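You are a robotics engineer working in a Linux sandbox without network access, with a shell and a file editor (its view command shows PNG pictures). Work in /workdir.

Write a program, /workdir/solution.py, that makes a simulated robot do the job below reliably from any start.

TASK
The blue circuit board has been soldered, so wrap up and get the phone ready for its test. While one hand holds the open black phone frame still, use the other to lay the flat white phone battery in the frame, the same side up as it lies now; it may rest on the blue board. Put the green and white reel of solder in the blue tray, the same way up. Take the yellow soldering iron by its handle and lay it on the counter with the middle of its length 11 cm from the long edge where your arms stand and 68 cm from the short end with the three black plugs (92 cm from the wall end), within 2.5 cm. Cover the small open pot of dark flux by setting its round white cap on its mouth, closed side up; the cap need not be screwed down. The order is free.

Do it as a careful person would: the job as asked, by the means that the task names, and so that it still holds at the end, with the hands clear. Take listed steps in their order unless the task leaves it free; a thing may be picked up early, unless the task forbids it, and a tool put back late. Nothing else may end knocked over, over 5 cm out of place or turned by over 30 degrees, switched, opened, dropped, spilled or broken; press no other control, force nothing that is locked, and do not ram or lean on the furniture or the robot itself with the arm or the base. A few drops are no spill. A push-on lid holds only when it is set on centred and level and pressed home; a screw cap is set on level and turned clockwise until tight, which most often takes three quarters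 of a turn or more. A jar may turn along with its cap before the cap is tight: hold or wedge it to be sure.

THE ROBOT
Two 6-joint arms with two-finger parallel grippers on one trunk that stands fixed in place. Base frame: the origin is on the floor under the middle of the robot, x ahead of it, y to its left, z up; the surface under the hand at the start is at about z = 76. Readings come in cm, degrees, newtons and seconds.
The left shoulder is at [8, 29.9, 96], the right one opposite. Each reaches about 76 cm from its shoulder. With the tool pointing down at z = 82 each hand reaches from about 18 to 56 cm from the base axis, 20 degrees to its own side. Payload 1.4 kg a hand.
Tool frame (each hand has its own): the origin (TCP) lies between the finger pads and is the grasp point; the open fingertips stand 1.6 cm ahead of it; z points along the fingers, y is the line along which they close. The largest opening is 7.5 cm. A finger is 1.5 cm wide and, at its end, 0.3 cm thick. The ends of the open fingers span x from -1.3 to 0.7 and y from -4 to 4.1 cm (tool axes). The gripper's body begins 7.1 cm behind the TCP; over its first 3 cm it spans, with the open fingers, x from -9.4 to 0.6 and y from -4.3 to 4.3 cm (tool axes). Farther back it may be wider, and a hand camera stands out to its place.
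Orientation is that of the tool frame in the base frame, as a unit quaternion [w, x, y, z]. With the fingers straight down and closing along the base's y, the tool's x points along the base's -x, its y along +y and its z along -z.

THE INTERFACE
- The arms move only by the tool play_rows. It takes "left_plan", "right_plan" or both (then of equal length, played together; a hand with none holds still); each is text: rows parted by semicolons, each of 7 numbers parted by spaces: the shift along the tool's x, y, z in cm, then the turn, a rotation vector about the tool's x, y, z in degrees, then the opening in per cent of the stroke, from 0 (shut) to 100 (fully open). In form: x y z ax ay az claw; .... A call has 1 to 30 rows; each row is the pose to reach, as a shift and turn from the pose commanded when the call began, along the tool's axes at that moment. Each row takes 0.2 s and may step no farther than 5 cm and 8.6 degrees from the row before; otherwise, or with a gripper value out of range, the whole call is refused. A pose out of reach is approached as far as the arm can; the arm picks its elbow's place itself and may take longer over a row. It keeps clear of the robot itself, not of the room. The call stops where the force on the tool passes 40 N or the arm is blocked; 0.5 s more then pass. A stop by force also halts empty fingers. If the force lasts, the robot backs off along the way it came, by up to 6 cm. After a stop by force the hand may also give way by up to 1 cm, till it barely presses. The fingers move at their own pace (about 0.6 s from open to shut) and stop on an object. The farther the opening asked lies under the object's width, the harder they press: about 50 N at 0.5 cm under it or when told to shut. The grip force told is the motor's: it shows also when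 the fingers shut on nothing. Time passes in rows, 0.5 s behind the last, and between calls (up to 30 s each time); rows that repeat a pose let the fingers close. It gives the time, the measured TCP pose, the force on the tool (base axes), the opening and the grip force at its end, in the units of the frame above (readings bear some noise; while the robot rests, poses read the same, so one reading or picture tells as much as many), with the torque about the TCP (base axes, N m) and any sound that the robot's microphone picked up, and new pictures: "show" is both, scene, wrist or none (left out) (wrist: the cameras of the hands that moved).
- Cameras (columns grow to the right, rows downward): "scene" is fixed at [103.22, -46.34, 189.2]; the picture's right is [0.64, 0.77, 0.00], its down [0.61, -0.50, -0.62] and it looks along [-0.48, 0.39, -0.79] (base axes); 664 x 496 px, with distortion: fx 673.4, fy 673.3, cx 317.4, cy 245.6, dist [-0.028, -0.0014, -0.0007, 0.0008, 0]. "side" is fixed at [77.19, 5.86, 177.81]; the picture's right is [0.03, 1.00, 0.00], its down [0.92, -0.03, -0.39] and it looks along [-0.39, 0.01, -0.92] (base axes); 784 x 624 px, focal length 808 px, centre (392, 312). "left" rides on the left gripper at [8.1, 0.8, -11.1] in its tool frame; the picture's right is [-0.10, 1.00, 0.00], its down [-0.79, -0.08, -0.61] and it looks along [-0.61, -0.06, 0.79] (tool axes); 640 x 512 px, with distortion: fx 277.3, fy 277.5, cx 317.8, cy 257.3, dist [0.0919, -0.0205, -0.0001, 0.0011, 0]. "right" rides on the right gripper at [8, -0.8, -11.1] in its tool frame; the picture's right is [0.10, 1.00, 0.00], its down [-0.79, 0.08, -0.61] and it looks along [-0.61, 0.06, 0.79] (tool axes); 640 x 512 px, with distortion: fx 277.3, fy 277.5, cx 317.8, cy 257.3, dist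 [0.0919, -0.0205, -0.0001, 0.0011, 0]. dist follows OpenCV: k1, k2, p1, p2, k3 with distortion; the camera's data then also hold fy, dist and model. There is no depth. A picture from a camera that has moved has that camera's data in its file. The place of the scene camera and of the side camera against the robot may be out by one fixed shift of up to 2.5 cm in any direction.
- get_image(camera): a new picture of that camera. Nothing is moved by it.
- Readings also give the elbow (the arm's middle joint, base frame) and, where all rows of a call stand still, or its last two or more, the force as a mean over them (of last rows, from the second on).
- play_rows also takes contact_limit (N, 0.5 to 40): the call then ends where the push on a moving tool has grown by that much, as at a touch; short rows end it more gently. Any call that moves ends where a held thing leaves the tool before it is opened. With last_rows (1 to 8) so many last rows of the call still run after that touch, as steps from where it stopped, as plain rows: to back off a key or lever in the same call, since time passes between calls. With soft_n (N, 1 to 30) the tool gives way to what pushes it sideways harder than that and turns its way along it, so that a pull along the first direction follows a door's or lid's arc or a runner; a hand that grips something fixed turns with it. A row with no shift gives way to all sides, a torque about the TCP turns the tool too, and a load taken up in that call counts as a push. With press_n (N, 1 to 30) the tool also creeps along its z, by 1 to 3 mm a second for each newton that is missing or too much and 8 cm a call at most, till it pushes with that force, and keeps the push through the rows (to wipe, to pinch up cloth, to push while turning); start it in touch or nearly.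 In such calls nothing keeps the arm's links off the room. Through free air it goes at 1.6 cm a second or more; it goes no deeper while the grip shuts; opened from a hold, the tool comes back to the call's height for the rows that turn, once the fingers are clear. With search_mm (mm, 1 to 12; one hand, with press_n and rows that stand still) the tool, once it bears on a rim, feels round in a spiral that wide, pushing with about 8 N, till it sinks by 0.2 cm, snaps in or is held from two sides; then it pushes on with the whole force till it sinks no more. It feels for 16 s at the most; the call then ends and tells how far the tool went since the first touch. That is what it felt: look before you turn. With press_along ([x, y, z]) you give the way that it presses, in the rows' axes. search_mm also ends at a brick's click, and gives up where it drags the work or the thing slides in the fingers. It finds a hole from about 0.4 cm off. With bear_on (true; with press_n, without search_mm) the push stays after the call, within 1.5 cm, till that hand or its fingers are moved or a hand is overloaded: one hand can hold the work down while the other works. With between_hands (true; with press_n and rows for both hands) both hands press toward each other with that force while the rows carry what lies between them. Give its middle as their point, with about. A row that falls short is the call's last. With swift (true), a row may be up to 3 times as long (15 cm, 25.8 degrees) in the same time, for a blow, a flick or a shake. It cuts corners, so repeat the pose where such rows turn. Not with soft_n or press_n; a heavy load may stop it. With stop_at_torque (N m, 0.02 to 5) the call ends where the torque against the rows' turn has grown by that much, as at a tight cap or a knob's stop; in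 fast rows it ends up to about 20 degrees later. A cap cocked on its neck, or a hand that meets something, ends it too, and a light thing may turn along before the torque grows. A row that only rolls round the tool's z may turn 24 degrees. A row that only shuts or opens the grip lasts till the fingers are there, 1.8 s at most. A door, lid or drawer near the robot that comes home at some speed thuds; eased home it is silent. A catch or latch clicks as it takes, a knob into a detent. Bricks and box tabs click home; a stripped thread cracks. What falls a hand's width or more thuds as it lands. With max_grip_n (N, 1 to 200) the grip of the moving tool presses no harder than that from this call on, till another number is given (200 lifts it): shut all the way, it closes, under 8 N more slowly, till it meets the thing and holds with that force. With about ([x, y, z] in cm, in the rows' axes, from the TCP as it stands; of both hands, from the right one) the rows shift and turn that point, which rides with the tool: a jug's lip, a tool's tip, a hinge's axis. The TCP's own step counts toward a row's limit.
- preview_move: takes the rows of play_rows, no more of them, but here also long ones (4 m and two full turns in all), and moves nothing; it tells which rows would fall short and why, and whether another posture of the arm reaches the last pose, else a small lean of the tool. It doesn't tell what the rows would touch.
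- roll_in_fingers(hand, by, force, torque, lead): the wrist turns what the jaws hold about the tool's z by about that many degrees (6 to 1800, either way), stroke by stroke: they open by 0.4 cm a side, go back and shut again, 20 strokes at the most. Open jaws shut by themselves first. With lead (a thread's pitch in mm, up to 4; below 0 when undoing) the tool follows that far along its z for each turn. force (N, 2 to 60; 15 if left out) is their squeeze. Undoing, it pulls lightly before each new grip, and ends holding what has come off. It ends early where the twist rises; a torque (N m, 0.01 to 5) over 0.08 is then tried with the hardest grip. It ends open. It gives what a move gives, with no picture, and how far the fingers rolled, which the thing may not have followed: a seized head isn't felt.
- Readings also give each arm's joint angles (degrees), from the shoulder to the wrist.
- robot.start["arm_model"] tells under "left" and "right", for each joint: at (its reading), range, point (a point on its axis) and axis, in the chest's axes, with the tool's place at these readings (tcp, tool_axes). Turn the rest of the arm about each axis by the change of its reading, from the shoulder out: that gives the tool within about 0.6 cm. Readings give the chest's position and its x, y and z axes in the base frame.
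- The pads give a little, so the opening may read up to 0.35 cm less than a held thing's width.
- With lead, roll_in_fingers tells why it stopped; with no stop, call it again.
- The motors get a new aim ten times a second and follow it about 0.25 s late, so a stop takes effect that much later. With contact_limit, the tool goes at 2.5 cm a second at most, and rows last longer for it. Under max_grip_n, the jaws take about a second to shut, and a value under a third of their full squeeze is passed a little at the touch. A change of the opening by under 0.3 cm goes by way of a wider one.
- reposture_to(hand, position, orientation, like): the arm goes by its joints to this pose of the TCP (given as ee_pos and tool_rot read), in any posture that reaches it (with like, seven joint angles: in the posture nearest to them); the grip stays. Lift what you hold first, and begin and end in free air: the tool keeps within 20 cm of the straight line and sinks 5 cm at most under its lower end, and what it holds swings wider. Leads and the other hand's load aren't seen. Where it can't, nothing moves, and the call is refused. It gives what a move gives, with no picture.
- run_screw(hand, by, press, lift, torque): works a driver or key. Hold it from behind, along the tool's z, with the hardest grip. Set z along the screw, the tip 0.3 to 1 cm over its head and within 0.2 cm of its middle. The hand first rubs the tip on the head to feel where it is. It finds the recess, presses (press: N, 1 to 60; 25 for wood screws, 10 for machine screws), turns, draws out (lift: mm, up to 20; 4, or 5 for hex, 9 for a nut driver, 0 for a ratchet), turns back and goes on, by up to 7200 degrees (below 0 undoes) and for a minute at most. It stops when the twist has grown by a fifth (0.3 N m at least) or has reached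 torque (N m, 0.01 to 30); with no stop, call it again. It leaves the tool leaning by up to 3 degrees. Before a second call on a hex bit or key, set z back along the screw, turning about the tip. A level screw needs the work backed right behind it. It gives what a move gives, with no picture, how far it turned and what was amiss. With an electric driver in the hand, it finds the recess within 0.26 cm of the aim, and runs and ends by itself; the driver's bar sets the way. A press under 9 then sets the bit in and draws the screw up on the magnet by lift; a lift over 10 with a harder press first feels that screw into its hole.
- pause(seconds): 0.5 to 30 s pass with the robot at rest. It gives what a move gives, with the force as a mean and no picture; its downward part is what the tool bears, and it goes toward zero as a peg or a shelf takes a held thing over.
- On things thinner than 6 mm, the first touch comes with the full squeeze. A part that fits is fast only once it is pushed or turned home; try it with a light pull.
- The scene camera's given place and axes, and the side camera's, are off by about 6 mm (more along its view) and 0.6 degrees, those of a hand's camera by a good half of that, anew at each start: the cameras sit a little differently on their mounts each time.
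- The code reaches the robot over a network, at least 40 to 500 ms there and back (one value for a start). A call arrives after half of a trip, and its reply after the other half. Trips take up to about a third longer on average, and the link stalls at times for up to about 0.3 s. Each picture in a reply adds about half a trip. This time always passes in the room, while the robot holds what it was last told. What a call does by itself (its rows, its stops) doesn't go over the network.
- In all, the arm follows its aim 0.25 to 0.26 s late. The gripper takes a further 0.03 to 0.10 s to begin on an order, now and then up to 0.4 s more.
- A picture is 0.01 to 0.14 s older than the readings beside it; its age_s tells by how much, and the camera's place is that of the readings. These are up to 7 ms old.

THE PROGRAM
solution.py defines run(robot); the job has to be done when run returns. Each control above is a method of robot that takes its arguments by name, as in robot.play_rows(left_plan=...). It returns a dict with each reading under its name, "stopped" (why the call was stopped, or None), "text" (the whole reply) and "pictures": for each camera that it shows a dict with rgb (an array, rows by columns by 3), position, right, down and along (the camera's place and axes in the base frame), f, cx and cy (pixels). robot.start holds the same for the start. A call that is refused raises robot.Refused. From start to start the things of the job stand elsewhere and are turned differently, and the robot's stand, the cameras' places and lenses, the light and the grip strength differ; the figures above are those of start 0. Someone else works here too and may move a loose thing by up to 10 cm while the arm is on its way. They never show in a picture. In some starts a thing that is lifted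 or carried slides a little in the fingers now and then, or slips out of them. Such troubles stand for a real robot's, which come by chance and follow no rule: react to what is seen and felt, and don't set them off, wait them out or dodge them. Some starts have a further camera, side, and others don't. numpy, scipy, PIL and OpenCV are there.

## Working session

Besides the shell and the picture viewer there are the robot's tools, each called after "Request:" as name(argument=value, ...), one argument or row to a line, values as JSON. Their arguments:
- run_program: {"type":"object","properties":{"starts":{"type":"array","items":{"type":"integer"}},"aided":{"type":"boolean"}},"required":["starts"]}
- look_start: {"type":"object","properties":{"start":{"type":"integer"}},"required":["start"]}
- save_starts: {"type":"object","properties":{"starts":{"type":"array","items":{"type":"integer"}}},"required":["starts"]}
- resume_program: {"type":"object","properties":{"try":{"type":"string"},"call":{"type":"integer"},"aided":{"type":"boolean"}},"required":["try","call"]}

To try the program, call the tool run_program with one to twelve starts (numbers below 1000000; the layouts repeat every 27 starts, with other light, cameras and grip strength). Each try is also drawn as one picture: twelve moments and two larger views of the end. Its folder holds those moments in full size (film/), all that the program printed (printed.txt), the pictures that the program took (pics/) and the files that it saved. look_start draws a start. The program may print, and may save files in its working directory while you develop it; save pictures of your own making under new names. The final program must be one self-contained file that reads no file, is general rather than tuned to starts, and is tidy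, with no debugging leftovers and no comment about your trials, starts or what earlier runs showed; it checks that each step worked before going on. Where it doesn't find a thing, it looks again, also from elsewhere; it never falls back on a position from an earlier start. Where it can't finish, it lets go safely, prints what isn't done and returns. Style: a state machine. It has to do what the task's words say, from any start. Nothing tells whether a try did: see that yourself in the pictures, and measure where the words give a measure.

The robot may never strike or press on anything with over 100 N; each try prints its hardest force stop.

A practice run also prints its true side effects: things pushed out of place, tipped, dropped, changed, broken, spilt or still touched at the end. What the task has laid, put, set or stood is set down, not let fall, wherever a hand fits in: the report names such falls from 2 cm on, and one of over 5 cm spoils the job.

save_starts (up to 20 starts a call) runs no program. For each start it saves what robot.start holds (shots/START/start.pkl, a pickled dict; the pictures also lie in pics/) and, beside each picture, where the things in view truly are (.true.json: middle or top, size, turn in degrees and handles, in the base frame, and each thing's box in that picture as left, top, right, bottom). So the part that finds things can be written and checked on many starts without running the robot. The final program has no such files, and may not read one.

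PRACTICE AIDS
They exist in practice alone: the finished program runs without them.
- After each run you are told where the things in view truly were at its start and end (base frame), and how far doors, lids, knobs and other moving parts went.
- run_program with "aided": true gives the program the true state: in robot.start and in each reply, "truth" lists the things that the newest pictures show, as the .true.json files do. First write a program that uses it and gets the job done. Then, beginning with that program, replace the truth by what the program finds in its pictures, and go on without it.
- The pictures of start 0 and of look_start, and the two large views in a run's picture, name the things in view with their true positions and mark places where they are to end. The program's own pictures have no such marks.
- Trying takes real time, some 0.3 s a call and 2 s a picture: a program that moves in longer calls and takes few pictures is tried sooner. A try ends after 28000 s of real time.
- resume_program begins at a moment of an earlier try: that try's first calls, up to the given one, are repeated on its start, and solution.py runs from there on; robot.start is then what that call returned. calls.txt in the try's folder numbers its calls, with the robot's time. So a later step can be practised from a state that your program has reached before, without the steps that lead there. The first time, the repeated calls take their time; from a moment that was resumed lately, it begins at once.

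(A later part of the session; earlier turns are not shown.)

```bash
cd /workdir && ls dev dev/parts && wc -l dev/parts/*.py && cat dev/build.sh && cat dev/parts/10_head.py dev/parts/20_arm.py
```

```text
dev:
a1.py
a2.py
a3.py
a4.py
a5.py
a6.py
bak
bl.py
build.sh
c1.py
c2.py
c3.py
co.pkl
co.py
co2.py
co3.py
cp.py
cq.py
cr.npy
cr.py
cs.py
ct.py
cu.py
e1.py
e2.npy
e2.py
e3.py
ed.py
el.py
ev.py
ex.py
explib.py
fh.py
fh2.py
fh3.py
fp.py
fr.py
h1.py
h2.py
h3.py
j1.py
k1.py
k2.py
k3.py
k4.py
kin.py
lay.py
lg.py
logwrap.py
m.png
m1.png
m1.py
mont.py
o1.txt
o2.txt
off.py
p1.py
parts
pics.py
rd.py
reach.py
rg.py
s1.py
s2.py
s3.py
s4.py
sc.py
sfm.py
sil.pkl
sl.py
sm.py
sol_built.py
t1.py
t2.py
t21.py
t3.py
t31.py
t38.py
t4.py
t5.py
t6.py
t7.py
t8.py
truecam.py
vis0.py
x_cap.py
x_hold.py
x_tmp.py

dev/parts:
10_head.py
20_arm.py
30_view.py
40_calib.py
50_find.py
60_rig.py
70_job.py
    5 dev/parts/10_head.py
  159 dev/parts/20_arm.py
  116 dev/parts/30_view.py
  168 dev/parts/40_calib.py
  238 dev/parts/50_find.py
  173 dev/parts/60_rig.py
  550 dev/parts/70_job.py
 1409 total
#!/bin/bash
# usage: build.sh [extra files]  -> solution.py with the logging wrapper
cd /workdir && cat dev/parts/*.py "$@" dev/logwrap.py > solution.py && python3 -c "import solution"
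import cv2
import numpy as np
from scipy.spatial import ConvexHull

COUNTER = 76.0  # height of the counter top


# ---------------------------------------------------------------- geometry

def turn(vector):
    """Rotation matrix of a rotation vector in radians."""
    return cv2.Rodrigues(np.asarray(vector, float))[0]


def turn_vector(matrix):
    """Rotation vector of a rotation matrix."""
    sine = np.array([matrix[2, 1] - matrix[1, 2], matrix[0, 2] - matrix[2, 0], matrix[1, 0] - matrix[0, 1]]) / 2
    size = np.linalg.norm(sine)
    angle = np.arctan2(size, (np.trace(matrix) - 1) / 2)
    if angle > 3:
        return cv2.Rodrigues(np.ascontiguousarray(matrix))[0].ravel()
    return sine * (angle / size if size > 1e-12 else 1)


def pose(position=(0, 0, 0), rotation=np.eye(3)):
    result = np.eye(4)
    result[:3, :3], result[:3, 3] = rotation, position
    return result


def small_pose(values):
    return pose(values[:3], turn(values[3:]))


def pose_vector(transform):
    return np.r_[transform[:3, 3], turn_vector(transform[:3, :3])]


def pose_about(point, vector):
    rotation = turn(vector)
    return pose(point - rotation @ point, rotation)


def apply(transform, points):
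    return points @ transform[:3, :3].T + transform[:3, 3]


def nearest_rotation(columns):
    u, _, v = np.linalg.svd(np.array(columns, float).T)
    return u @ v


def flat_pose(x, y, yaw=0.0, z=COUNTER):
    """Pose of a thing that lies flat, yaw in degrees."""
    return pose((x, y, z), turn((0, 0, np.radians(yaw))))


def yaw_of(transform):
    return np.degrees(np.arctan2(transform[1, 0], transform[0, 0]))


def tilt_of(transform):
    return np.degrees(np.arccos(min(transform[2, 2], 1)))


def levelled(transform):
    return flat_pose(*transform[:2, 3], yaw_of(transform), transform[2, 3])


def tool_pose(position, yaw=0.0, lean=0.0, roll=0.0):
    """Fingers down, then swung sideways by roll, forward by lean and round the vertical by yaw."""
    yaw, lean, roll = np.radians([yaw, lean, roll])
    return pose(position, turn((0, 0, yaw)) @ turn((0, -lean, 0)) @ turn((roll, 0, 0)) @ np.diag([-1.0, 1, -1]))


def shifted(transform, x=0.0, y=0.0, z=0.0):
    return pose((x, y, z)) @ transform


def difference(start, end):
    """Distance in cm and angle in degrees between two poses."""
    return (np.linalg.norm(end[:3, 3] - start[:3, 3]),
            np.degrees(np.linalg.norm(turn_vector(start[:3, :3].T @ end[:3, :3]))))


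# ---------------------------------------------------------------- the arms

class Arm:
    """Kinematics of one arm, with the errors that part its readings from its true pose."""

    # One standard deviation of: joint offsets, shift and tilt of the arm's foot, shift and tilt of the camera.
    SPREAD = np.r_[np.radians([1, 0.7, 0.7, 2.5, 2.5, 2.5]), [0.7] * 3, np.radians([0.5] * 3),
                   [0.25, 0.25, 0.4], np.radians([0.4] * 3)]
    PLAY = np.radians([0.14, 0, 0, 0.06, 0.05, 0])  # how far each link trails its motor, either way

    def __init__(self, side, start):
        model = start["arm_model"][side]
        chest = np.array(start["chest position"], float)
        self.side = side
        self.region = (28, 78, -25, 62) if side == "left" else (28, 78, -82, 25)  # of the counter that it can see
        self.used = [i for i, axis in enumerate(model["axis"]) if any(axis)]
        self.zero = np.radians(model["at"])[self.used]
        self.limits = np.radians(model["range"])[self.used]
        self.axes = np.array(model["axis"])[self.used]
        self.axes /= np.linalg.norm(self.axes, axis=1, keepdims=True)
        self.points = np.array(model["point"])[self.used] + chest
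        self.home = pose(model["tcp"] + chest, nearest_rotation(model["tool_axes"]))
        self.errors = np.zeros(len(self.SPREAD))
        self.opening, self.joints = 100.0, np.radians(start[side + "_joint angles"])[self.used]
        self.update(start)

    def update(self, reply):
        w, *vector = reply[self.side + "_tool_rot"]
        angle = 2 * np.arctan2(np.linalg.norm(vector), w)
        motors = np.radians(reply[self.side + "_joint angles"])[self.used]
        self.joints = np.clip(self.joints, motors - self.PLAY, motors + self.PLAY)
        self.backlash = self.forward(self.joints)[0] @ np.linalg.inv(self.forward(motors)[0])
        self.read = self.backlash @ pose(reply[self.side + "_ee_pos"], turn(np.array(vector) * angle / np.linalg.norm(vector)))
        self.gap = reply[self.side + "_finger_gap"]
        self.force = np.array(reply[self.side + "_wrist_force"])

    def forward(self, joints):
        """Tool pose and Jacobian of the flawless arm."""
        chain, axes, points = np.eye(4), [], []
        for axis, point, angle in zip(self.axes, self.points, joints - self.zero):
            axes.append(chain[:3, :3] @ axis)
            points.append(apply(chain, point))
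            chain = chain @ pose_about(point, axis * angle)
        tool = chain @ self.home
        return tool, np.vstack([np.cross(axes, tool[:3, 3] - np.array(points)).T, np.transpose(axes)])

    def inverse(self, target, joints=None):
        """Joint angles at which the flawless arm has this pose, and by how much it falls short."""
        joints = np.radians([0, 45, 70, 50, 90, 0]) if joints is None else joints
        weight = np.array([1, 1, 1, 20, 20, 20])
        for _ in range(25):
            tool, jacobian = self.forward(joints)
            miss = weight * np.r_[target[:3, 3] - tool[:3, 3], turn_vector(target[:3, :3] @ tool[:3, :3].T)]
            if np.linalg.norm(miss) < 1e-3:
                break
            jacobian = jacobian * weight[:, None]
            step = np.linalg.solve(jacobian.T @ jacobian + 0.3 * np.eye(6), jacobian.T @ miss)
            joints = np.clip(joints + step * min(1, 0.5 / np.abs(step).max()), *self.limits.T)
        return joints, np.linalg.norm(miss)

    def foot(self, errors):
        return shifted(pose_about(self.points[1], errors[9:12]), *errors[6:9])

    def correction(self, joints, errors):
        """The transform that takes a pose as read to the true one."""
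        return self.foot(errors) @ self.forward(joints + errors[:6])[0] @ np.linalg.inv(self.forward(joints)[0])

    @property
    def tool(self):
        return self.correction(self.joints, self.errors) @ self.read

    def joints_for(self, target, near=None):
        """Joint readings at which the tool truly has this pose, and by how much it falls short."""
        joints, short = self.inverse(np.linalg.inv(self.foot(self.errors)) @ target, near)
        return joints - self.errors[:6], short

    def reading_for(self, target):
        """The pose that is read when the tool truly has this one."""
        return np.linalg.inv(self.correction(self.joints_for(target)[0], self.errors)) @ target
```

```bash
cd /workdir && cat dev/parts/30_view.py dev/parts/40_calib.py
```

```text
# ---------------------------------------------------------------- pictures

class Grid:
    """A patch of the counter as a picture from above: rows along x, columns along y."""

    def __init__(self, x0, x1, y0, y1, step=0.1):
        self.origin, self.step = np.array([x0, y0], float), step
        self.shape = (round((x1 - x0) / step), round((y1 - y0) / step))
        self.x = (x0 + step * np.arange(self.shape[0], dtype=np.float32))[:, None]
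        self.y = (y0 + step * np.arange(self.shape[1], dtype=np.float32))[None, :]

    @classmethod
    def around(cls, point, radius, step=0.1):
        return cls(point[0] - radius, point[0] + radius, point[1] - radius, point[1] + radius, step)

    def place(self, row, column):
        return self.origin + self.step * np.stack([row, column], -1)

    def cell(self, points):
        """Nearest row and column of these points."""
        index = np.round((points[..., :2] - self.origin) / self.step).astype(int)
        return tuple(np.moveaxis(np.clip(index, 0, np.array(self.shape) - 1), -1, 0))

    def blur(self, image, size):
        return cv2.GaussianBlur(image, (0, 0), size / self.step)

    def disc(self, diameter):
        return cv2.getStructuringElement(cv2.MORPH_ELLIPSE, (int(diameter / self.step) | 1,) * 2)


CAMERA = np.array([8.1, 0, -11.1])  # in the tool frame


def hand_solids(gap):
    """Corners of the two fingers, the gripper's body and its camera, in the tool frame."""
    finger = np.array([(x, y + gap / 2, z) for z, xs, ys in ((1.6, (-0.6, 0.7), (0, 0.35)), (-7.1, (-9.4, 0.7), (0, 3.0)))
                       for x in xs for y in ys])
    body = np.array([(x, y, z) for x in (-9.4, 1.0) for y in (-6, 6) for z in (-6.4, -14)])
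    camera = CAMERA + [(x, y, z) for x, z in ((1.7, 1.3), (3.1, -0.5), (-1.7, -1.3), (-0.3, -3.1)) for y in (-3, 3)]
    return [finger, finger * (1, -1, 1), body, camera]


class View:
    """A picture of a hand's camera, freed of distortion, and the pose that it was taken from."""

    SPREAD = np.r_[[0.04] * 3, np.radians([0.08] * 3)]  # of the errors that the arm's calibration leaves

    def __init__(self, arm, picture):
        self.arm, self.joints, self.gap = arm, arm.joints, arm.gap
        self.read_tool, self.errors = arm.read, np.zeros(6)
        self.read = arm.backlash @ pose(picture["position"], nearest_rotation([picture[k] for k in ("right", "down", "along")]))
        self.lens = np.array([[picture["f"], 0, picture["cx"]], [0, picture.get("fy", picture["f"]), picture["cy"]], [0, 0, 1]])
        size = picture["rgb"].shape[1::-1]
        maps = cv2.initUndistortRectifyMap(self.lens, np.array(picture.get("dist", np.zeros(5)), float), None,
                                           self.lens, size, cv2.CV_32FC1)
        self.rgb = cv2.remap(picture["rgb"], *maps, cv2.INTER_CUBIC, borderMode=cv2.BORDER_REPLICATE).astype(np.float32)
        self.clear = cv2.remap(np.ones(size[::-1], np.uint8), *maps, cv2.INTER_NEAREST)
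        self.settle()
        for solid in hand_solids(arm.gap)[:3]:
            self.hide(apply(self.tool, solid))
        self.rgb /= self.counter_colour()

    def camera_at(self, errors):
        return self.arm.correction(self.joints, errors) @ self.read @ small_pose(errors[12:]) @ small_pose(self.errors)

    def settle(self):
        """Take over the arm's present calibration."""
        self.camera = self.camera_at(self.arm.errors)
        self.tool = self.arm.correction(self.joints, self.arm.errors) @ self.read_tool

    def project(self, points, camera=None):
        camera = self.camera if camera is None else camera
        local = (points - camera[:3, 3]) @ camera[:3, :3] @ self.lens.T
        return local[..., :2] / np.maximum(local[..., 2:], 0.5)

    def hide(self, corners, margin=9):
        """Mark what lies behind this convex solid as unseen."""
        hull = cv2.convexHull(self.project(corners).astype(np.int32))
        cv2.fillConvexPoly(self.clear, hull, 0)
        cv2.polylines(self.clear, [hull], True, 0, 2 * margin)

    def sample(self, image, pixels):
        pixels = pixels.astype(np.float32).reshape(len(pixels), -1, 2)
        return cv2.remap(image, pixels, None, cv2.INTER_LINEAR)

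    def from_above(self, grid, height=0.0):
        """The picture laid onto a level plane, and its pixels per cm there (0 where it shows nothing)."""
        position = self.camera[:3, 3]
        corner = np.r_[grid.origin, COUNTER + height] - position
        mapping = self.lens @ self.camera[:3, :3].T @ np.c_[(0, grid.step, 0), (grid.step, 0, 0), corner]
        rgb, clear = (cv2.warpPerspective(image, mapping, grid.shape[::-1], flags=kind | cv2.WARP_INVERSE_MAP)
                      for image, kind in ((self.rgb, cv2.INTER_LINEAR), (self.clear, cv2.INTER_NEAREST)))
        x, y, drop = grid.x - np.float32(position[0]), grid.y - np.float32(position[1]), np.float32(-corner[2])
        along = self.camera[:3, 2].astype(np.float32)
        square = x * x + y * y + drop * drop
        ahead = x * along[0] + y * along[1] - drop * along[2] > 0
        return rgb, np.float32(self.lens[0, 0]) * drop / square * (clear & ahead & (square < (3.2 * drop) ** 2))

    def counter_colour(self):
        """The counter is the commonest bright thing in sight."""
        rgb, detail = self.from_above(Grid(*self.arm.region, 0.5))
        seen = rgb[detail > 0.25 * detail.max()] if detail.any() else self.rgb.reshape(-1, 3)
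        least = seen.min(1)
        return np.median(seen[least >= np.percentile(least, 60)], axis=0) + 1


def mosaic(views, grid, height):
    """All views blended on a level plane, the sharpest counting most, and where any of them sees it."""
    total, weight = np.zeros((*grid.shape, 3), np.float32), np.zeros(grid.shape, np.float32)
    for view in views:
        rgb, detail = view.from_above(grid, height)
        total += rgb * detail[..., None] ** 3
        weight += detail ** 3
    return (total + 1e-3) / (weight[..., None] + 1e-3), weight > 2.5 ** 3


# ---------------------------------------------------------------- self-calibration

def on_counter(rgb, seen, grid):
    """What is seen beyond the counter's near edge: all that lies behind a patch of bare counter."""
    bare = cv2.morphologyEx(np.uint8((rgb.mean(2) > 0.75) & seen), cv2.MORPH_OPEN, grid.disc(1.8))
    return seen & (np.maximum.accumulate(bare, axis=0) > 0)


class Texture:
    """The marks on the counter as one view shows them from above."""

    def __init__(self, view):
        self.view = view
        self.grid = grid = Grid(*view.arm.region)
        rgb, detail = view.from_above(grid)
        grey = np.maximum(rgb.mean(2), 0)
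        seen = np.float32(on_counter(rgb, detail > 3, grid))
        shade = grid.blur(np.log(grey + 0.07), 0.09)
        marks = (shade - grid.blur(shade * seen, 0.6) / (grid.blur(seen, 0.6) + 1e-3)) * seen
        self.image = np.uint8(np.clip(128 + 50 * marks / (np.sqrt(grid.blur(marks ** 2, 0.6)) + 0.04), 0, 255))
        self.mask = cv2.erode(np.uint8(seen), np.ones((15, 15)))
        corners = cv2.goodFeaturesToTrack(self.image, 500, 0.015, 6, mask=self.mask, blockSize=7)
        self.corners = np.zeros((0, 2), np.float32) if corners is None else corners[:, 0]
        self.pale = grid.blur(grey, 0.5) > 0.75
        self.looks = None

    def rays(self, corners):
        """Directions, in the camera's frame, in which these corners lie."""
        points = np.c_[self.grid.place(corners[:, 1], corners[:, 0]), np.full(len(corners), COUNTER)]
        return apply(np.linalg.inv(self.view.camera), points)

    @staticmethod
    def at(image, corners):
        return image[tuple(corners[:, ::-1].astype(int).T)]

    def descriptors(self):
        if self.looks is None:
            points = [cv2.KeyPoint(float(x), float(y), 4.5, 0) for x, y in self.corners]
            self.looks = cv2.SIFT_create().compute(self.image, points)[1]
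        return self.looks

    def recognise(self, other):
        """Pairs of corners that look alike and lie up to some centimetres apart."""
        a, b = self.descriptors(), other.descriptors()
        unlike = (a * a).sum(1)[:, None] + (b * b).sum(1) - 2 * a @ b.T
        unlike[np.linalg.norm(self.corners[:, None] - other.corners, axis=2) > 70] = 1e9
        best = unlike.argmin(1)
        good = (unlike.argmin(0)[best] == np.arange(len(a))) & (unlike.min(1) < 300 ** 2)
        here, there = self.corners[good], other.corners[best[good]]
        if len(here) < 10:
            return here[:0], there[:0]
        agree = cv2.estimateAffine2D(here, there, ransacReprojThreshold=4)[1].ravel() > 0
        return here[agree], there[agree]

    def track(self, other):
        """Pairs of corners that nearly coincide, to a fraction of a pixel."""
        here = self.corners[self.at(other.mask, self.corners) > 0]
        if len(here) == 0:
            return here, here
        window = dict(winSize=(13, 13), maxLevel=1)
        there, found, unlike = cv2.calcOpticalFlowPyrLK(self.image, other.image, here, None, **window)
        back = cv2.calcOpticalFlowPyrLK(other.image, self.image, there, None, **window)[0]
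        patches = [np.array([cv2.getRectSubPix(texture.image, (11, 11), tuple(map(float, corner))).ravel()
                             for corner in corners], float) for texture, corners in ((self, here), (other, there))]
        a, b = (patch - patch.mean(1, keepdims=True) for patch in patches)
        alike = (a * b).sum(1) / np.sqrt((a * a).sum(1) * (b * b).sum(1) + 1)
        good = (found.ravel() > 0) & (alike > 0.8) & (np.linalg.norm(back - here, axis=1) < 0.4)
        return here[good], there[good]


def shared_marks(views, match):
    """For each mark that two views show: their indices, their rays, and whether it seems part of the counter."""
    textures = [Texture(view) for view in views]
    found = [(np.zeros((0, 2), int), np.zeros((0, 2, 3)), np.zeros(0, bool))]
    for i, a in enumerate(textures):
        for j, b in enumerate(textures[:i]):
            here, there = match(a, b) if len(a.corners) and len(b.corners) else ((), ())
            if len(here) >= 8:
                found.append((np.tile((i, j), (len(here), 1)), np.stack([a.rays(here), b.rays(there)], 1), a.at(a.pale, here)))
    return [np.concatenate(part) for part in zip(*found)]


def mark_misses(cameras, rays):
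    """For each mark, how far its two rays pass each other and how far apart they meet the counter."""
    rays = np.einsum("nkij,nkj->nki", cameras[..., :3, :3], rays)
    slopes = rays[..., :2] / -rays[..., 2:]
    hits = cameras[..., :2, 3] + slopes * (cameras[..., 2:3, 3] - COUNTER)
    apart, parallax = hits[:, 0] - hits[:, 1], slopes[:, 0] - slopes[:, 1]
    parallax /= np.linalg.norm(parallax, axis=1, keepdims=True) + 1e-9
    return np.c_[apart[:, 0] * parallax[:, 1] - apart[:, 1] * parallax[:, 0], (apart * parallax).sum(1)]


def fingertip_misses(views):
    """A function of the arm's errors: how far, in pixels, the fingertips are from where the pictures show them."""
    view = views[0]
    tips = np.array([(0.55, side * (view.gap / 2 + 0.18), 1.55) for side in (-1, 1)])
    tips = apply(np.linalg.inv(view.read) @ view.read_tool, tips)
    brightest = np.max([each.rgb.mean(2) for each in views], axis=0)
    seen = []
    for corner in view.project(tips, np.eye(4)).astype(int) - 35:
        window = brightest[corner[1]:corner[1] + 80, corner[0]:corner[0] + 70]
        labels = cv2.connectedComponents(np.uint8(cv2.resize(window, None, fx=4, fy=4) < 0.58))[1]
        rows, columns = np.nonzero(labels == np.bincount(labels[labels > 0]).argmax())
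        top = rows < rows.min() + 8
        seen.append(corner + (np.array([columns[top].mean(), rows.min() + 4]) - 1.5) / 4)
    return lambda errors: (view.project(tips, small_pose(errors[12:])) - seen).ravel()


def slopes_of(function, values, step=1e-5):
    """Derivatives of a function by each of these values, along a last axis."""
    base = function(values)
    return np.stack([(function(values + step * unit) - base) / step for unit in np.eye(len(values))], -1)


def adjust(arm, views, tips, marks, tolerances):
    """Fit the arm's errors, and a little slack for each view, so that the marks agree between the views."""
    pairs, rays, pale = marks
    owners, own = [arm, *views], len(arm.errors)
    spread = np.concatenate([owner.SPREAD for owner in owners])
    motion = np.zeros((len(views), 6, len(spread)))
    motion[..., own:] = np.eye(6 * len(views)).reshape(len(views), 6, -1)
    for block, view in zip(motion, views):
        undo = np.linalg.inv(view.camera)
        block[:, :own] = slopes_of(lambda errors: pose_vector(undo @ view.camera_at(errors)), arm.errors)
    for tolerance in np.repeat(tolerances, 3):
        cameras = np.array([view.camera for view in views])[pairs]
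        misses = mark_misses(cameras, rays)
        local = slopes_of(lambda v: mark_misses(cameras @ [small_pose(v[:6]), small_pose(v[6:])], rays), np.zeros(12))
        rows = local[..., :6] @ motion[pairs[:, 0]] + local[..., 6:] @ motion[pairs[:, 1]]
        trust = np.cumprod(1 / (1 + (misses / tolerance) ** 2), axis=1) * 0.5 / tolerance
        trust[:, 1] *= np.where(pale | (misses[:, 1] < 0), 1, 0.15)  # other marks may lie higher, but never lower
        rows = np.vstack([(rows * trust[..., None]).reshape(-1, len(spread)), np.diag(1 / spread),
                          np.pad(slopes_of(tips, arm.errors), ((0, 0), (0, len(spread) - own))) / 0.4])
        errors = np.concatenate([owner.errors for owner in owners])
        errors -= np.linalg.solve(rows.T @ rows, rows.T @ np.r_[(misses * trust).ravel(), errors / spread, tips(arm.errors) / 0.4])
        for owner, values in zip(owners, np.split(errors, range(own, len(errors), 6))):
            owner.errors = values
        for view in views:
            view.settle()


def calibrate(arm, views):
    """Learn the arm's errors from pictures taken with open fingers. Tells whether the pictures then agree."""
    tips = fingertip_misses(views)
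    for match, tolerances in ((Texture.recognise, (4, 1.5, 0.6, 0.3)), (Texture.track, (0.4, 0.2, 0.1)), (Texture.track, (0.1, 0.06))):
        marks = shared_marks(views, match)
        if len(marks[0]) < 50:
            return False
        adjust(arm, views, tips, marks, tolerances)
    misses = mark_misses(np.array([view.camera for view in views])[marks[0]], marks[1])
    arm.dbg = (len(misses), np.median(np.abs(misses[:, 0])), np.sum(np.abs(misses).max(1) < 0.08), np.bincount(marks[0].ravel()))  # DBG
    return np.median(np.abs(misses[:, 0])) < 0.1


def join(arm, views, other_views):
    """Shift one arm's foot so that its views meet the other arm's where both see the counter."""
    grid, reach = Grid(28, 76, -30, 30, 0.15), 28
    images = []
    for group in (other_views, views):
        rgb, seen = mosaic(group, grid, 0.5)
        inside = cv2.erode(np.float32(on_counter(rgb, seen, grid)), grid.disc(1.5))
        images.append((grid.blur(rgb, 0.15) - grid.blur(rgb, 0.8)) * inside[..., None])
    match = cv2.matchTemplate(images[0], images[1][reach:-reach, reach:-reach], cv2.TM_CCORR)
    arm.errors[6:8] += (np.array(np.unravel_index(match.argmax(), match.shape)) - reach) * grid.step
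    for view in views:
        view.settle()
```

```bash
cd /workdir && cat dev/parts/50_find.py dev/parts/60_rig.py
```

```text
# ---------------------------------------------------------------- finding things

def ramp(values, low, high):
    return np.clip((values - low) / (high - low), 0, 1)


def traits(rgb, seen, grid):
    """How much each place of a mosaic has of each trait, from 0 to 1."""
    red, green, blue = cv2.split(np.maximum(rgb, 0))
    grey, most = (red + green + blue) / 3, np.maximum(np.maximum(red, green), blue) + 0.05
    smooth = grid.blur(grey, 0.06)
    ink = cv2.morphologyEx(smooth, cv2.MORPH_BLACKHAT, grid.disc(0.7))
    white = ramp(grey, 0.5, 0.75) * ramp((most - np.minimum(np.minimum(red, green), blue)) / most, 0.35, 0.2)
    found = {
        "blue": ramp((blue - red) / most, 0.2, 0.4) * ramp((blue - green) / most, 0.03, 0.12),
        "green": ramp((green - np.maximum(red, blue)) / most, 0.05, 0.2),
        "yellow": ramp((green - blue) / most, 0.2, 0.4) * ramp((red - green) / most, 0.0, 0.1) * ramp(red, 0.3, 0.5),
        "dark": ramp(most, 0.65, 0.35),
        "white": white,
        "print": cv2.dilate(ramp(ink, 0.02, 0.09), grid.disc(0.5)) * white,
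    }
    found.update({"no " + name: 1 - image for name, image in found.items()})
    found["seen"] = cv2.erode(np.float32(seen), np.ones((3, 3)))
    found = {name: image * found["seen"] for name, image in found.items()}
    slope = np.dstack(np.gradient(np.log(smooth + 0.1), grid.step)) * cv2.erode(found["seen"], np.ones((3, 3)))[..., None]
    found["darker outside"] = -slope / (np.linalg.norm(slope, axis=2, keepdims=True) + 0.12)
    found["lighter outside"] = -found["darker outside"]
    return found


class Box:
    """A rectangle with round corners, whose middle lies on the x axis of a thing."""

    def __init__(self, length, width, radius=0.0, middle=0.0):
        self.half, self.radius, self.middle = np.array([length, width]) / 2, radius, middle

    def distance(self, x, y):
        """From the outline, negative inside."""
        x, y = np.abs(x - self.middle) - self.half[0] + self.radius, np.abs(y) - self.half[1] + self.radius
        return np.hypot(np.maximum(x, 0), np.maximum(y, 0)) + np.minimum(np.maximum(x, y), 0) - self.radius

    def outline(self, step=0.2):
        """Points of the outline and their outward normals."""
        core, points, normals = self.half - self.radius, [], []
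        for quarter, (sign_x, sign_y) in enumerate(((1, 1), (-1, 1), (-1, -1), (1, -1))):
            corner = core * (sign_x, sign_y)
            for angle in quarter * np.pi / 2 + np.arange(0, np.pi / 2, step / max(self.radius, 1e-3)):
                normals.append(np.array([np.cos(angle), np.sin(angle)]))
                points.append(corner + self.radius * normals[-1])
            normal = np.round([np.cos((quarter + 1) * np.pi / 2), np.sin((quarter + 1) * np.pi / 2)])
            for run in np.arange(0, 2 * core[quarter % 2], step):
                normals.append(normal)
                points.append(corner + self.radius * normal + run * np.array([-normal[1], normal[0]]))
        return np.array(points) + (self.middle, 0), np.array(normals)


def disc(diameter):
    return Box(diameter, diameter, diameter / 2)


class Kind:
    """What a thing looks like from above.

    Each sign is a trait that holds between two distances from the outline of a box. They are sought on the
    plane at height `level`. `rim` serves a fine fit: an outline, the heights at which its near and its far side
    show, and whether it is darker outside (1) or inside (-1).
    """

    def __init__(self, name, body, height, level, period, step, least, signs, rim=None, tilt=0.001, bases=(0,)):
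        self.name, self.body, self.height, self.level, self.bases = name, body, height, level, bases
        self.period, self.step, self.least, self.signs, self.rim, self.tilt = period, step, least, signs, rim, tilt
        self.reach = np.linalg.norm(body.half) + 1.5

    def scores(self, found, grid, yaw):
        """How well the thing, turned so, fits at each place of the grid."""
        along = np.arange(-round(self.reach / grid.step), round(self.reach / grid.step) + 1) * grid.step
        x, y = along[:, None], along[None, :]
        cos, sin = np.cos(np.radians(yaw)), np.sin(np.radians(yaw))
        result = 1.0
        for trait, box, inner, outer in self.signs:
            distance = box.distance(cos * x + sin * y, cos * y - sin * x)
            area = np.clip(np.minimum(distance - inner, outer - distance) / grid.step + 0.5, 0, 1)
            area = area / area.sum()
            if found[trait].ndim == 2:
                mean = cv2.filter2D(found[trait], -1, area)
            else:
                mean = sum(cv2.filter2D(np.ascontiguousarray(found[trait][..., axis]), -1, area * normal)
                           for axis, normal in enumerate(np.gradient(distance, grid.step)))
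            seen = cv2.filter2D(found["seen"], -1, area)
            result = result * np.maximum(mean + 0.4 * np.maximum(0.7 - seen, 0), 0) / np.maximum(seen, 0.7)
        return result

    def peaks(self, views, grid, yaws, base, allowed, count=1):
        """Scores and poses of the best fits."""
        found = traits(*mosaic(views, grid, base + self.level), grid)
        scores = np.array([self.scores(found, grid, yaw) * allowed for yaw in yaws])
        for _ in range(count):
            index, *cell = np.unravel_index(scores.argmax(), scores.shape)
            x, y = grid.place(*cell)
            yield scores.max(), flat_pose(x, y, yaws[index], COUNTER + base)
            unlike = np.abs(wrap(yaws - yaws[index], self.period or 360)) > 45
            scores = scores * ((np.hypot(grid.x - x, grid.y - y) > self.body.half[1]) | unlike[:, None, None])

    def search(self, views, guess, radius, swing=180, corner=np.eye(4)):
        """Score and pose of the best fit within this radius and swing of a guess, and behind the counter's edge."""
        centre, base = guess[:2, 3], guess[2, 3] - COUNTER
        grid = Grid.around(centre, radius + self.reach, self.step)
        yaw_step = np.degrees(2 * self.step / (self.reach - 1.5))
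        swing = min(swing, self.period / 2)
        yaws = yaw_of(guess) + np.arange(-swing, swing + 1e-6, yaw_step)
        behind_edge = (grid.x - corner[0, 3]) * corner[0, 0] + (grid.y - corner[1, 3]) * corner[1, 0]
        allowed = (np.hypot(grid.x - centre[0], grid.y - centre[1]) <= radius) & (behind_edge > self.body.half.min())
        fits = []
        for _, place in self.peaks(views, grid, yaws, base, allowed, 4 if self.rim else 1):
            fine = Grid.around(place[:2, 3], 0.6 + self.reach, self.step / 2.5)
            near = yaw_of(place) + np.linspace(-0.8, 0.8, 9) * yaw_step if self.period else [0]
            score, place = next(self.peaks(views, fine, near, base, np.hypot(fine.x - place[0, 3], fine.y - place[1, 3]) <= 0.6))
            if self.rim:
                place = fit_rim(self, place, views)
                score *= rim_support(self, place, views)
            fits.append((score, place))
        return max(fits, key=lambda fit: fit[0])


def kinds():
    tray, reel, frame = Box(10, 16, 1.0), disc(5.4), Box(15.6, 8.6, 1.0)
    battery, cap, mouth = Box(6.3, 4.5, 0.1), disc(3.45), disc(2.6)
    handle, grip, collar = Box(12.6, 1.6, 0.5, -4.0), Box(12.6, 2.4, 0.5, -4.0), Box(1.3, 1.4, 0.3, 2.95)
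    return (
        Kind("tray", tray, 1.6, 0.8, 180, 0.3, 0.45,
             [("blue", tray, -2, 0), ("no blue", tray, 0, 1.2), ("no blue", Box(1, 14, 0, 5.8), -9, 0), ("no blue", Box(1, 14, 0, -5.8), -9, 0)]),
        Kind("reel", reel, 3.0, 3.0, 0, 0.15, 0.2, [("green", reel, -0.45, 0), ("white", reel, -1.9, -0.55), ("dark", reel, -9, -2.3)],
             rim=(disc(4.5), 3.15, 3.15, 1), tilt=0.3, bases=(0, 0.7, 1.4)),
        Kind("iron", Box(26.9, 2.2, 0.5), 2.2, 1.1, 360, 0.3, 0.45,
             [("yellow", handle, -9, 0), ("no yellow", grip, 0, 0.9), ("dark", collar, -9, 0)]),
        Kind("frame", frame, 0.7, 0.35, 180, 0.25, 0.14,
             [("dark", frame, -0.7, 0), ("no dark", frame, 0, 0.8), ("no white", frame, -9, 0), ("no dark", frame, -1.7, -1.0)],
             rim=(frame, 0.1, 0.65, -1)),
        Kind("battery", battery, 0.55, 0.55, 180, 0.12, 0.15,
             [("darker outside", battery, -0.1, 0.1), ("white", battery, -9, 0), ("print", battery, -9, -0.5)], rim=(battery, 0.5, 0.5, 1), tilt=0.1),
        Kind("cap", cap, 0.95, 0.95, 0, 0.1, 0.38,
             [("darker outside", cap, -0.08, 0.08), ("white", cap, -9, -0.1), ("no print", cap, -9, -0.4)], rim=(cap, 0.87, 0.87, 1), tilt=0.3),
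        Kind("pot", disc(3.1), 4.7, 4.7, 0, 0.1, 0.28,
             [("lighter outside", mouth, -0.15, 0.15), ("dark", mouth, -9, -0.25), ("no dark", mouth, 0.2, 0.5)], rim=(mouth, 4.8, 4.8, -1)),
    )


TRAY, REEL, IRON, FRAME, BATTERY, CAP, POT = kinds()


def rim_offsets(kind, place, view, span):
    """Points and normals of a thing's rim, how far outward of each the picture has an edge, and how sure that is."""
    box, near, far, polarity = kind.rim
    points, normals = box.outline()
    facing = (normals * (apply(np.linalg.inv(place), view.camera[:3, 3])[:2] - points)).sum(1) > 0
    points, normals = apply(place, np.c_[points, np.where(facing, near, far)]), normals @ place[:3, :2].T
    tangents = np.cross(place[:3, 2], normals)
    pixels = view.project(points)
    outward, along = ((view.project(points + 0.01 * way) - pixels) / 0.01 for way in (normals, tangents))
    along /= np.linalg.norm(along, axis=1, keepdims=True) + 1e-9
    across = along[:, ::-1] * (1, -1)
    detail = (across * outward).sum(1)
    across, detail = across * np.sign(detail)[:, None], np.abs(detail) + 1e-6
    steps = np.arange(-14, 14.1, 0.5)
    probes = pixels[:, None] + across[:, None] * steps[:, None]
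    shade = sum(view.sample(view.rgb, probes + along[:, None] * side).mean(2) for side in (-1, 0, 1)) / 3
    clear = view.sample(np.float32(view.clear), probes) > 0.99
    fall = polarity * (shade[:, :-4] - shade[:, 4:]) * (clear[:, :-4] & clear[:, 4:])
    offsets = steps[2:-2] / detail[:, None]
    peaks = (fall > np.roll(fall, 1, 1)) & (fall >= np.roll(fall, -1, 1)) & (np.abs(steps[2:-2]) < 12.5)
    index = (np.sqrt(np.maximum(fall, 0)) * peaks * np.exp(-(offsets / span) ** 2 / 2)).argmax(1)
    before, peak, after = (fall[np.arange(len(fall)), np.clip(index + k, 0, fall.shape[1] - 1)] for k in (-1, 0, 1))
    offset = (steps[2:-2][index] + 0.25 * (after - before) / np.maximum(2 * peak - before - after, 1e-6)) / detail
    return points, normals, offset, ramp(peak, 0.01, 0.08) * (index > 0) * (detail > 3) * detail


def fit_rim(kind, place, views):
    """The pose at which a thing's rim meets the edges in these views. Its height and tilt take several views."""
    start = place
    spread = np.array([1, 1, 0.3, kind.tilt, kind.tilt, 0.1]) * (1 if len(views) > 1 else (1, 1, 0.01, 0.01, 0.01, 1))
    for span in (0.25, 0.2, 0.15, 0.12, 0.08, 0.06, 0.06):
        gone = np.r_[0, 0, place[2, 3] - start[2, 3], np.cross(start[:3, 2], place[:3, 2])[:2], 0]
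        rows, misses = [np.diag(1 / spread)], [-gone / spread]
        for view in views:
            points, normals, offsets, weight = rim_offsets(kind, place, view, span)
            rays = points - view.camera[:3, 3]
            across = normals - np.outer((normals * rays).sum(1) / (rays @ place[:3, 2]), place[:3, 2])
            weight = weight * 0.5 / (1 + (offsets / span) ** 2)
            rows.append(np.c_[across, np.cross(points - place[:3, 3], across)] * weight[:, None])
            misses.append(offsets * weight)
        step = np.linalg.lstsq(np.vstack(rows), np.concatenate(misses), rcond=None)[0]
        place = pose(place[:3, 3] + step[:3], turn(step[3:]) @ place[:3, :3])
    return place


def rim_support(kind, place, views):
    """The share of a thing's rim at which these views have an edge."""
    seen, met = 0, 0
    for view in views:
        points, _, offsets, weight = rim_offsets(kind, place, view, 0.06)
        clear = view.sample(np.float32(view.clear), view.project(points))[:, 0] > 0.99
        if clear.mean() > 0.4:
            seen, met = seen + clear.sum(), met + (clear & (weight > 2) & (np.abs(offsets) < 0.08)).sum()
    return met / max(seen, 0.8 * len(points))


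def near_edge(views):
    """Pose of a point on the counter's near edge: x points across the counter, y along the edge."""
    grid = Grid(*views[0].arm.region)
    rgb, seen = mosaic(views, grid, 0.0)
    grey = grid.blur(rgb.mean(2), 0.08)
    bare_behind = np.roll(cv2.erode(ramp(grey, 0.6, 0.8) * seen, np.ones((9, 9))), -9, axis=0)
    rise = np.clip(np.gradient(grey, axis=0), -0.03, 0.03) * cv2.erode(np.float32(seen), np.ones((5, 5))) * bare_behind
    x, y, best = grid.x + 0 * grid.y, grid.y + 0 * grid.x, (-np.inf, 0, 0)
    for angle in np.radians(np.arange(-12, 12.01, 0.15)):
        lines = np.round((x * np.cos(angle) + y * np.sin(angle)) / grid.step).astype(int).ravel()
        votes = np.bincount(lines, rise.ravel())
        best = max(best, (votes.max(), votes.argmax() * grid.step, angle))
    views[0].arm.dbg = best  # DBG
    return flat_pose(0, 0, np.degrees(best[2]), 0) @ pose((best[1], 0, COUNTER))


def counter_corner(left_views, right_views):
    """Pose of the counter's near corner at the plug end, or None unless both hands agree on its edge."""
    edge, grid = near_edge(right_views), Grid(*right_views[0].arm.region)
    gap, angle = difference(edge, near_edge(left_views))
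    rgb, seen = mosaic(right_views, grid, 0.0)
    along = np.arange(grid.y.min() + 2, -40, grid.step)
    strip = grid.cell(apply(edge, np.array([[(u, v, 0) for u in np.arange(0.8, 6, 0.2)] for v in along])))
    top = np.maximum(ramp(grid.blur(rgb.mean(2), 0.08), 0.7, 0.88), traits(rgb, seen, grid)["blue"])
    profile = ((top - 0.55) * seen)[strip].sum(1) / np.maximum(seen[strip].sum(1), 10)
    end = np.cumsum(profile).argmin()
    dbg("   edge", gap, angle, profile[max(end - 30, 0):end].mean(), profile[end:end + 30].mean())  # DBG
    if gap > 5 or angle > 5 or end < 30 or profile[end:end + 30].mean() - profile[end - 30:end].mean() < 0.35:
        return None
    return edge @ pose((0, along[end], 0))


# ---------------------------------------------------------------- motion

STROKE = 7.5  # widest opening of the fingers
GRIP_POINT = np.array([0.05, 0, 1.2])  # between the ends of the pads, in the tool frame
GIVE = (0, 1, 1, 3, 3, 3)  # how soft each joint is, against the shoulder
PRESS = 1.8  # how far a hand that holds a thing down is aimed below it: some 6 N
TRAVEL = COUNTER + 10  # lowest height of the tool at which it passes over all that stands on the counter


class Trouble(Exception):
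    """A step went wrong; the message says how."""


def wrap(angle, period=360):
    return (angle + period / 2) % period - period / 2


def heading(tool):
    return np.degrees(np.arctan2(-tool[0, 1], tool[1, 1]))


def at_height(transform, z):
    return shifted(transform, z=z - transform[2, 3])


def apart(first, second):
    """Level distance between two poses."""
    return np.linalg.norm(first[:2, 3] - second[:2, 3])


def hand_pose(point, yaw, lean, roll=0.0, gap=0.0):
    """The grip point stands over this point, and the lower fingertip reaches down to its height."""
    hand = tool_pose(point, yaw, lean, roll) @ pose(-GRIP_POINT)
    return shifted(hand, z=point[2] - apply(hand, np.array([0.6, -np.sign(roll) * gap / 2, 1.6]))[2])


def strain(arm, hand):
    """How near this pose brings the arm to its limits, or its elbow to straight; infinite if it is out of reach."""
    joints, short = arm.joints_for(hand)
    room = np.degrees(np.minimum(joints - arm.limits[:, 0], arm.limits[:, 1] - joints)) - (0, 0, 24, 0, 0, 0)
    return np.inf if short > 0.05 or room.min() < 3 else np.sum((8 / room) ** 2)


def in_reach(arm, hand):
    """This pose, drawn back toward the shoulder if it would overstretch the arm."""
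    inward = (arm.points[1] - hand[:3, 3]) * (1, 1, 0)
    drawn = (shifted(hand, *back * inward / np.linalg.norm(inward)) for back in np.arange(0, 8, 0.5))
    return next((each for each in drawn if strain(arm, each) < np.inf), hand)


def hand_points(hand, gap):
    """Points all over a hand."""
    shares = np.linspace(0, 1, 5)[:, None, None, None]
    return apply(hand, np.vstack([(solid + shares * (solid[:, None] - solid)).reshape(-1, 3) for solid in hand_solids(gap)]))


def clearance(hand, gap, points):
    """How far these points stay from a hand."""
    local = np.c_[apply(np.linalg.inv(hand), points), np.ones(len(points))]
    return min((local @ ConvexHull(solid).equations.T).max(1).min() for solid in hand_solids(gap))


def viewpoint(arm, point, aside, height=22):
    """A pose from which the hand's camera looks down on this point, as steeply as the arm's reach allows."""
    yaw = np.degrees(np.arctan2(*(point - arm.points[0])[1::-1]))
    for lean in range(0, 50, 4):
        back = height * np.tan(np.radians(lean + 18))
        target = tool_pose(apply(flat_pose(*point[:2], yaw), np.array([-back, aside, height])), yaw, lean) @ pose(-CAMERA)
        if strain(arm, target) < 0.3:
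            break
    return target


class Rig:
    """Moves the arms to true poses, feels for contact and takes pictures."""

    def __init__(self, robot):
        self.robot = robot
        self.arms = self.left, self.right = [Arm(side, robot.start) for side in ("left", "right")]

    def play(self, rows, **options):
        plans = {arm.side + "_plan": "; ".join(" ".join(f"{value:.3f}" for value in (*row, arm.opening)) for row in rows[arm])
                 for arm in rows}
        try:
            reply = self.robot.play_rows(**plans, **options)
        except self.robot.Refused as refusal:
            raise Trouble(f"a move was refused: {refusal}") from refusal
        for arm in self.arms:
            arm.update(reply)
        if reply["stopped"]:
            raise Trouble(f"a move was stopped: {reply['stopped']}")
        return reply

    def look(self, *arms):
        """Views from these hands, once they are at rest."""
        for _ in range(4):
            before = [np.r_[arm.joints, arm.gap / 20] for arm in arms]
            reply = self.play({arm: np.zeros((1, 6)) for arm in arms}, show="wrist")
            if np.abs(np.subtract(before, [np.r_[arm.joints, arm.gap / 20] for arm in arms])).max() < 0.03:
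                break
        return [View(arm, reply["pictures"][arm.side]) for arm in arms]

    def step(self, steps, pace, share=1.0):
        """Shift and turn each tool by its step, given in its own frame, or by that share of it."""
        ways = {arm: share * np.repeat([1, 180 / np.pi], 3) * pose_vector(step) for arm, step in steps.items()}
        length = max(max(np.linalg.norm(way[:3]) / 4, np.linalg.norm(way[3:]) / 8) for way in ways.values())
        count = min(int(length / pace) + 1, 30)
        self.play({arm: np.outer(np.arange(1, count + 1) / count, way) for arm, way in ways.items()})

    def move(self, targets, pace=1.0, share=1.0):
        """Take each arm straight to its target, or that share of the way."""
        self.step({arm: np.linalg.inv(arm.read) @ arm.reading_for(in_reach(arm, target)) for arm, target in targets.items()},
                  pace, share)

    def bear(self, arm, depth, give=GIVE):
        """Press down harder, or ease off. Each joint's aim turns as far as the load bends it, so the fingertips do not slide."""
        tool, jacobian = arm.forward(arm.joints)
        joints = arm.joints - depth * np.multiply(give, jacobian[2]) / jacobian[2, 1] ** 2
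        self.step({arm: np.linalg.inv(tool) @ arm.forward(joints)[0]}, 0.25)

    def go(self, arm, target, pace=1.0):
        """Move one arm, turning the way that its wrist allows."""
        swing = heading(target) - heading(arm.tool)
        if abs(swing) > 150:
            self.move({arm: pose_about(arm.tool[:3, 3], (0, 0, np.radians(swing / 2))) @ arm.tool}, pace)
        self.move({arm: target}, pace)

    def rise(self, arm, z):
        """Go straight up to this height; near the counter in short steps at first, as the joints come free one by one."""
        start = arm.tool
        for _ in range(20):
            height = arm.tool[2, 3]
            if height > z - 0.5:
                break
            creeping = height < min(start[2, 3] + 0.5, TRAVEL - 3)
            self.move({arm: at_height(start, height + 0.6 if creeping else z)}, 0.4)
            dbg("      rise", arm.tool[:3, 3] - start[:3, 3])  # DBG

    def grip(self, arm, gap, force=200):
        """Open or shut the fingers. A thing that shifts between them can end the call early, so it gets a second go."""
        arm.opening = 100 * min(gap / STROKE, 1)
        try:
            self.play({arm: np.zeros((3, 6))}, max_grip_n=force)
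        except Trouble:
            dbg("   regrip")  # DBG
            self.play({arm: np.zeros((3, 6))}, max_grip_n=force)

    def lower(self, arm, target, depth):
        """Go down through the target, by this depth at most, until something bears the hand.

        The joints are soft, so a touch shows in that the hand lags behind its command.
        Gives the height over the target at which the hand came to rest.
        """
        lag = 0.0
        for _ in range(40):
            height = arm.tool[2, 3] - target[2, 3]
            if height < -depth or lag > max(0.55, 2.1 * ramp(height, 0.15, 1.2)):
                return height
            stride, share = np.clip(height - 1.2, 0.3, 1.0), 1.0 if apart(arm.tool, target) > 0.35 else 0.6
            self.move({arm: at_height(target, arm.tool[2, 3] - stride / share)}, share=share)
            sunk = height - (arm.tool[2, 3] - target[2, 3])
            lag = 0.0 if sunk > 0.6 * stride else lag + stride - sunk
            dbg("      lower", arm.tool[:3, 3] - target[:3, 3], "lag", lag, "ang", difference(arm.tool, target)[1])  # DBG
            if apart(arm.tool, target) > 2:
                break
        raise Trouble("the hand was hindered on its way down")

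    def park(self, arm):
        self.rise(arm, TRAVEL)
        arm.opening = 100.0
        self.go(arm, tool_pose((36, np.copysign(34, arm.points[0][1]), 97)))
```

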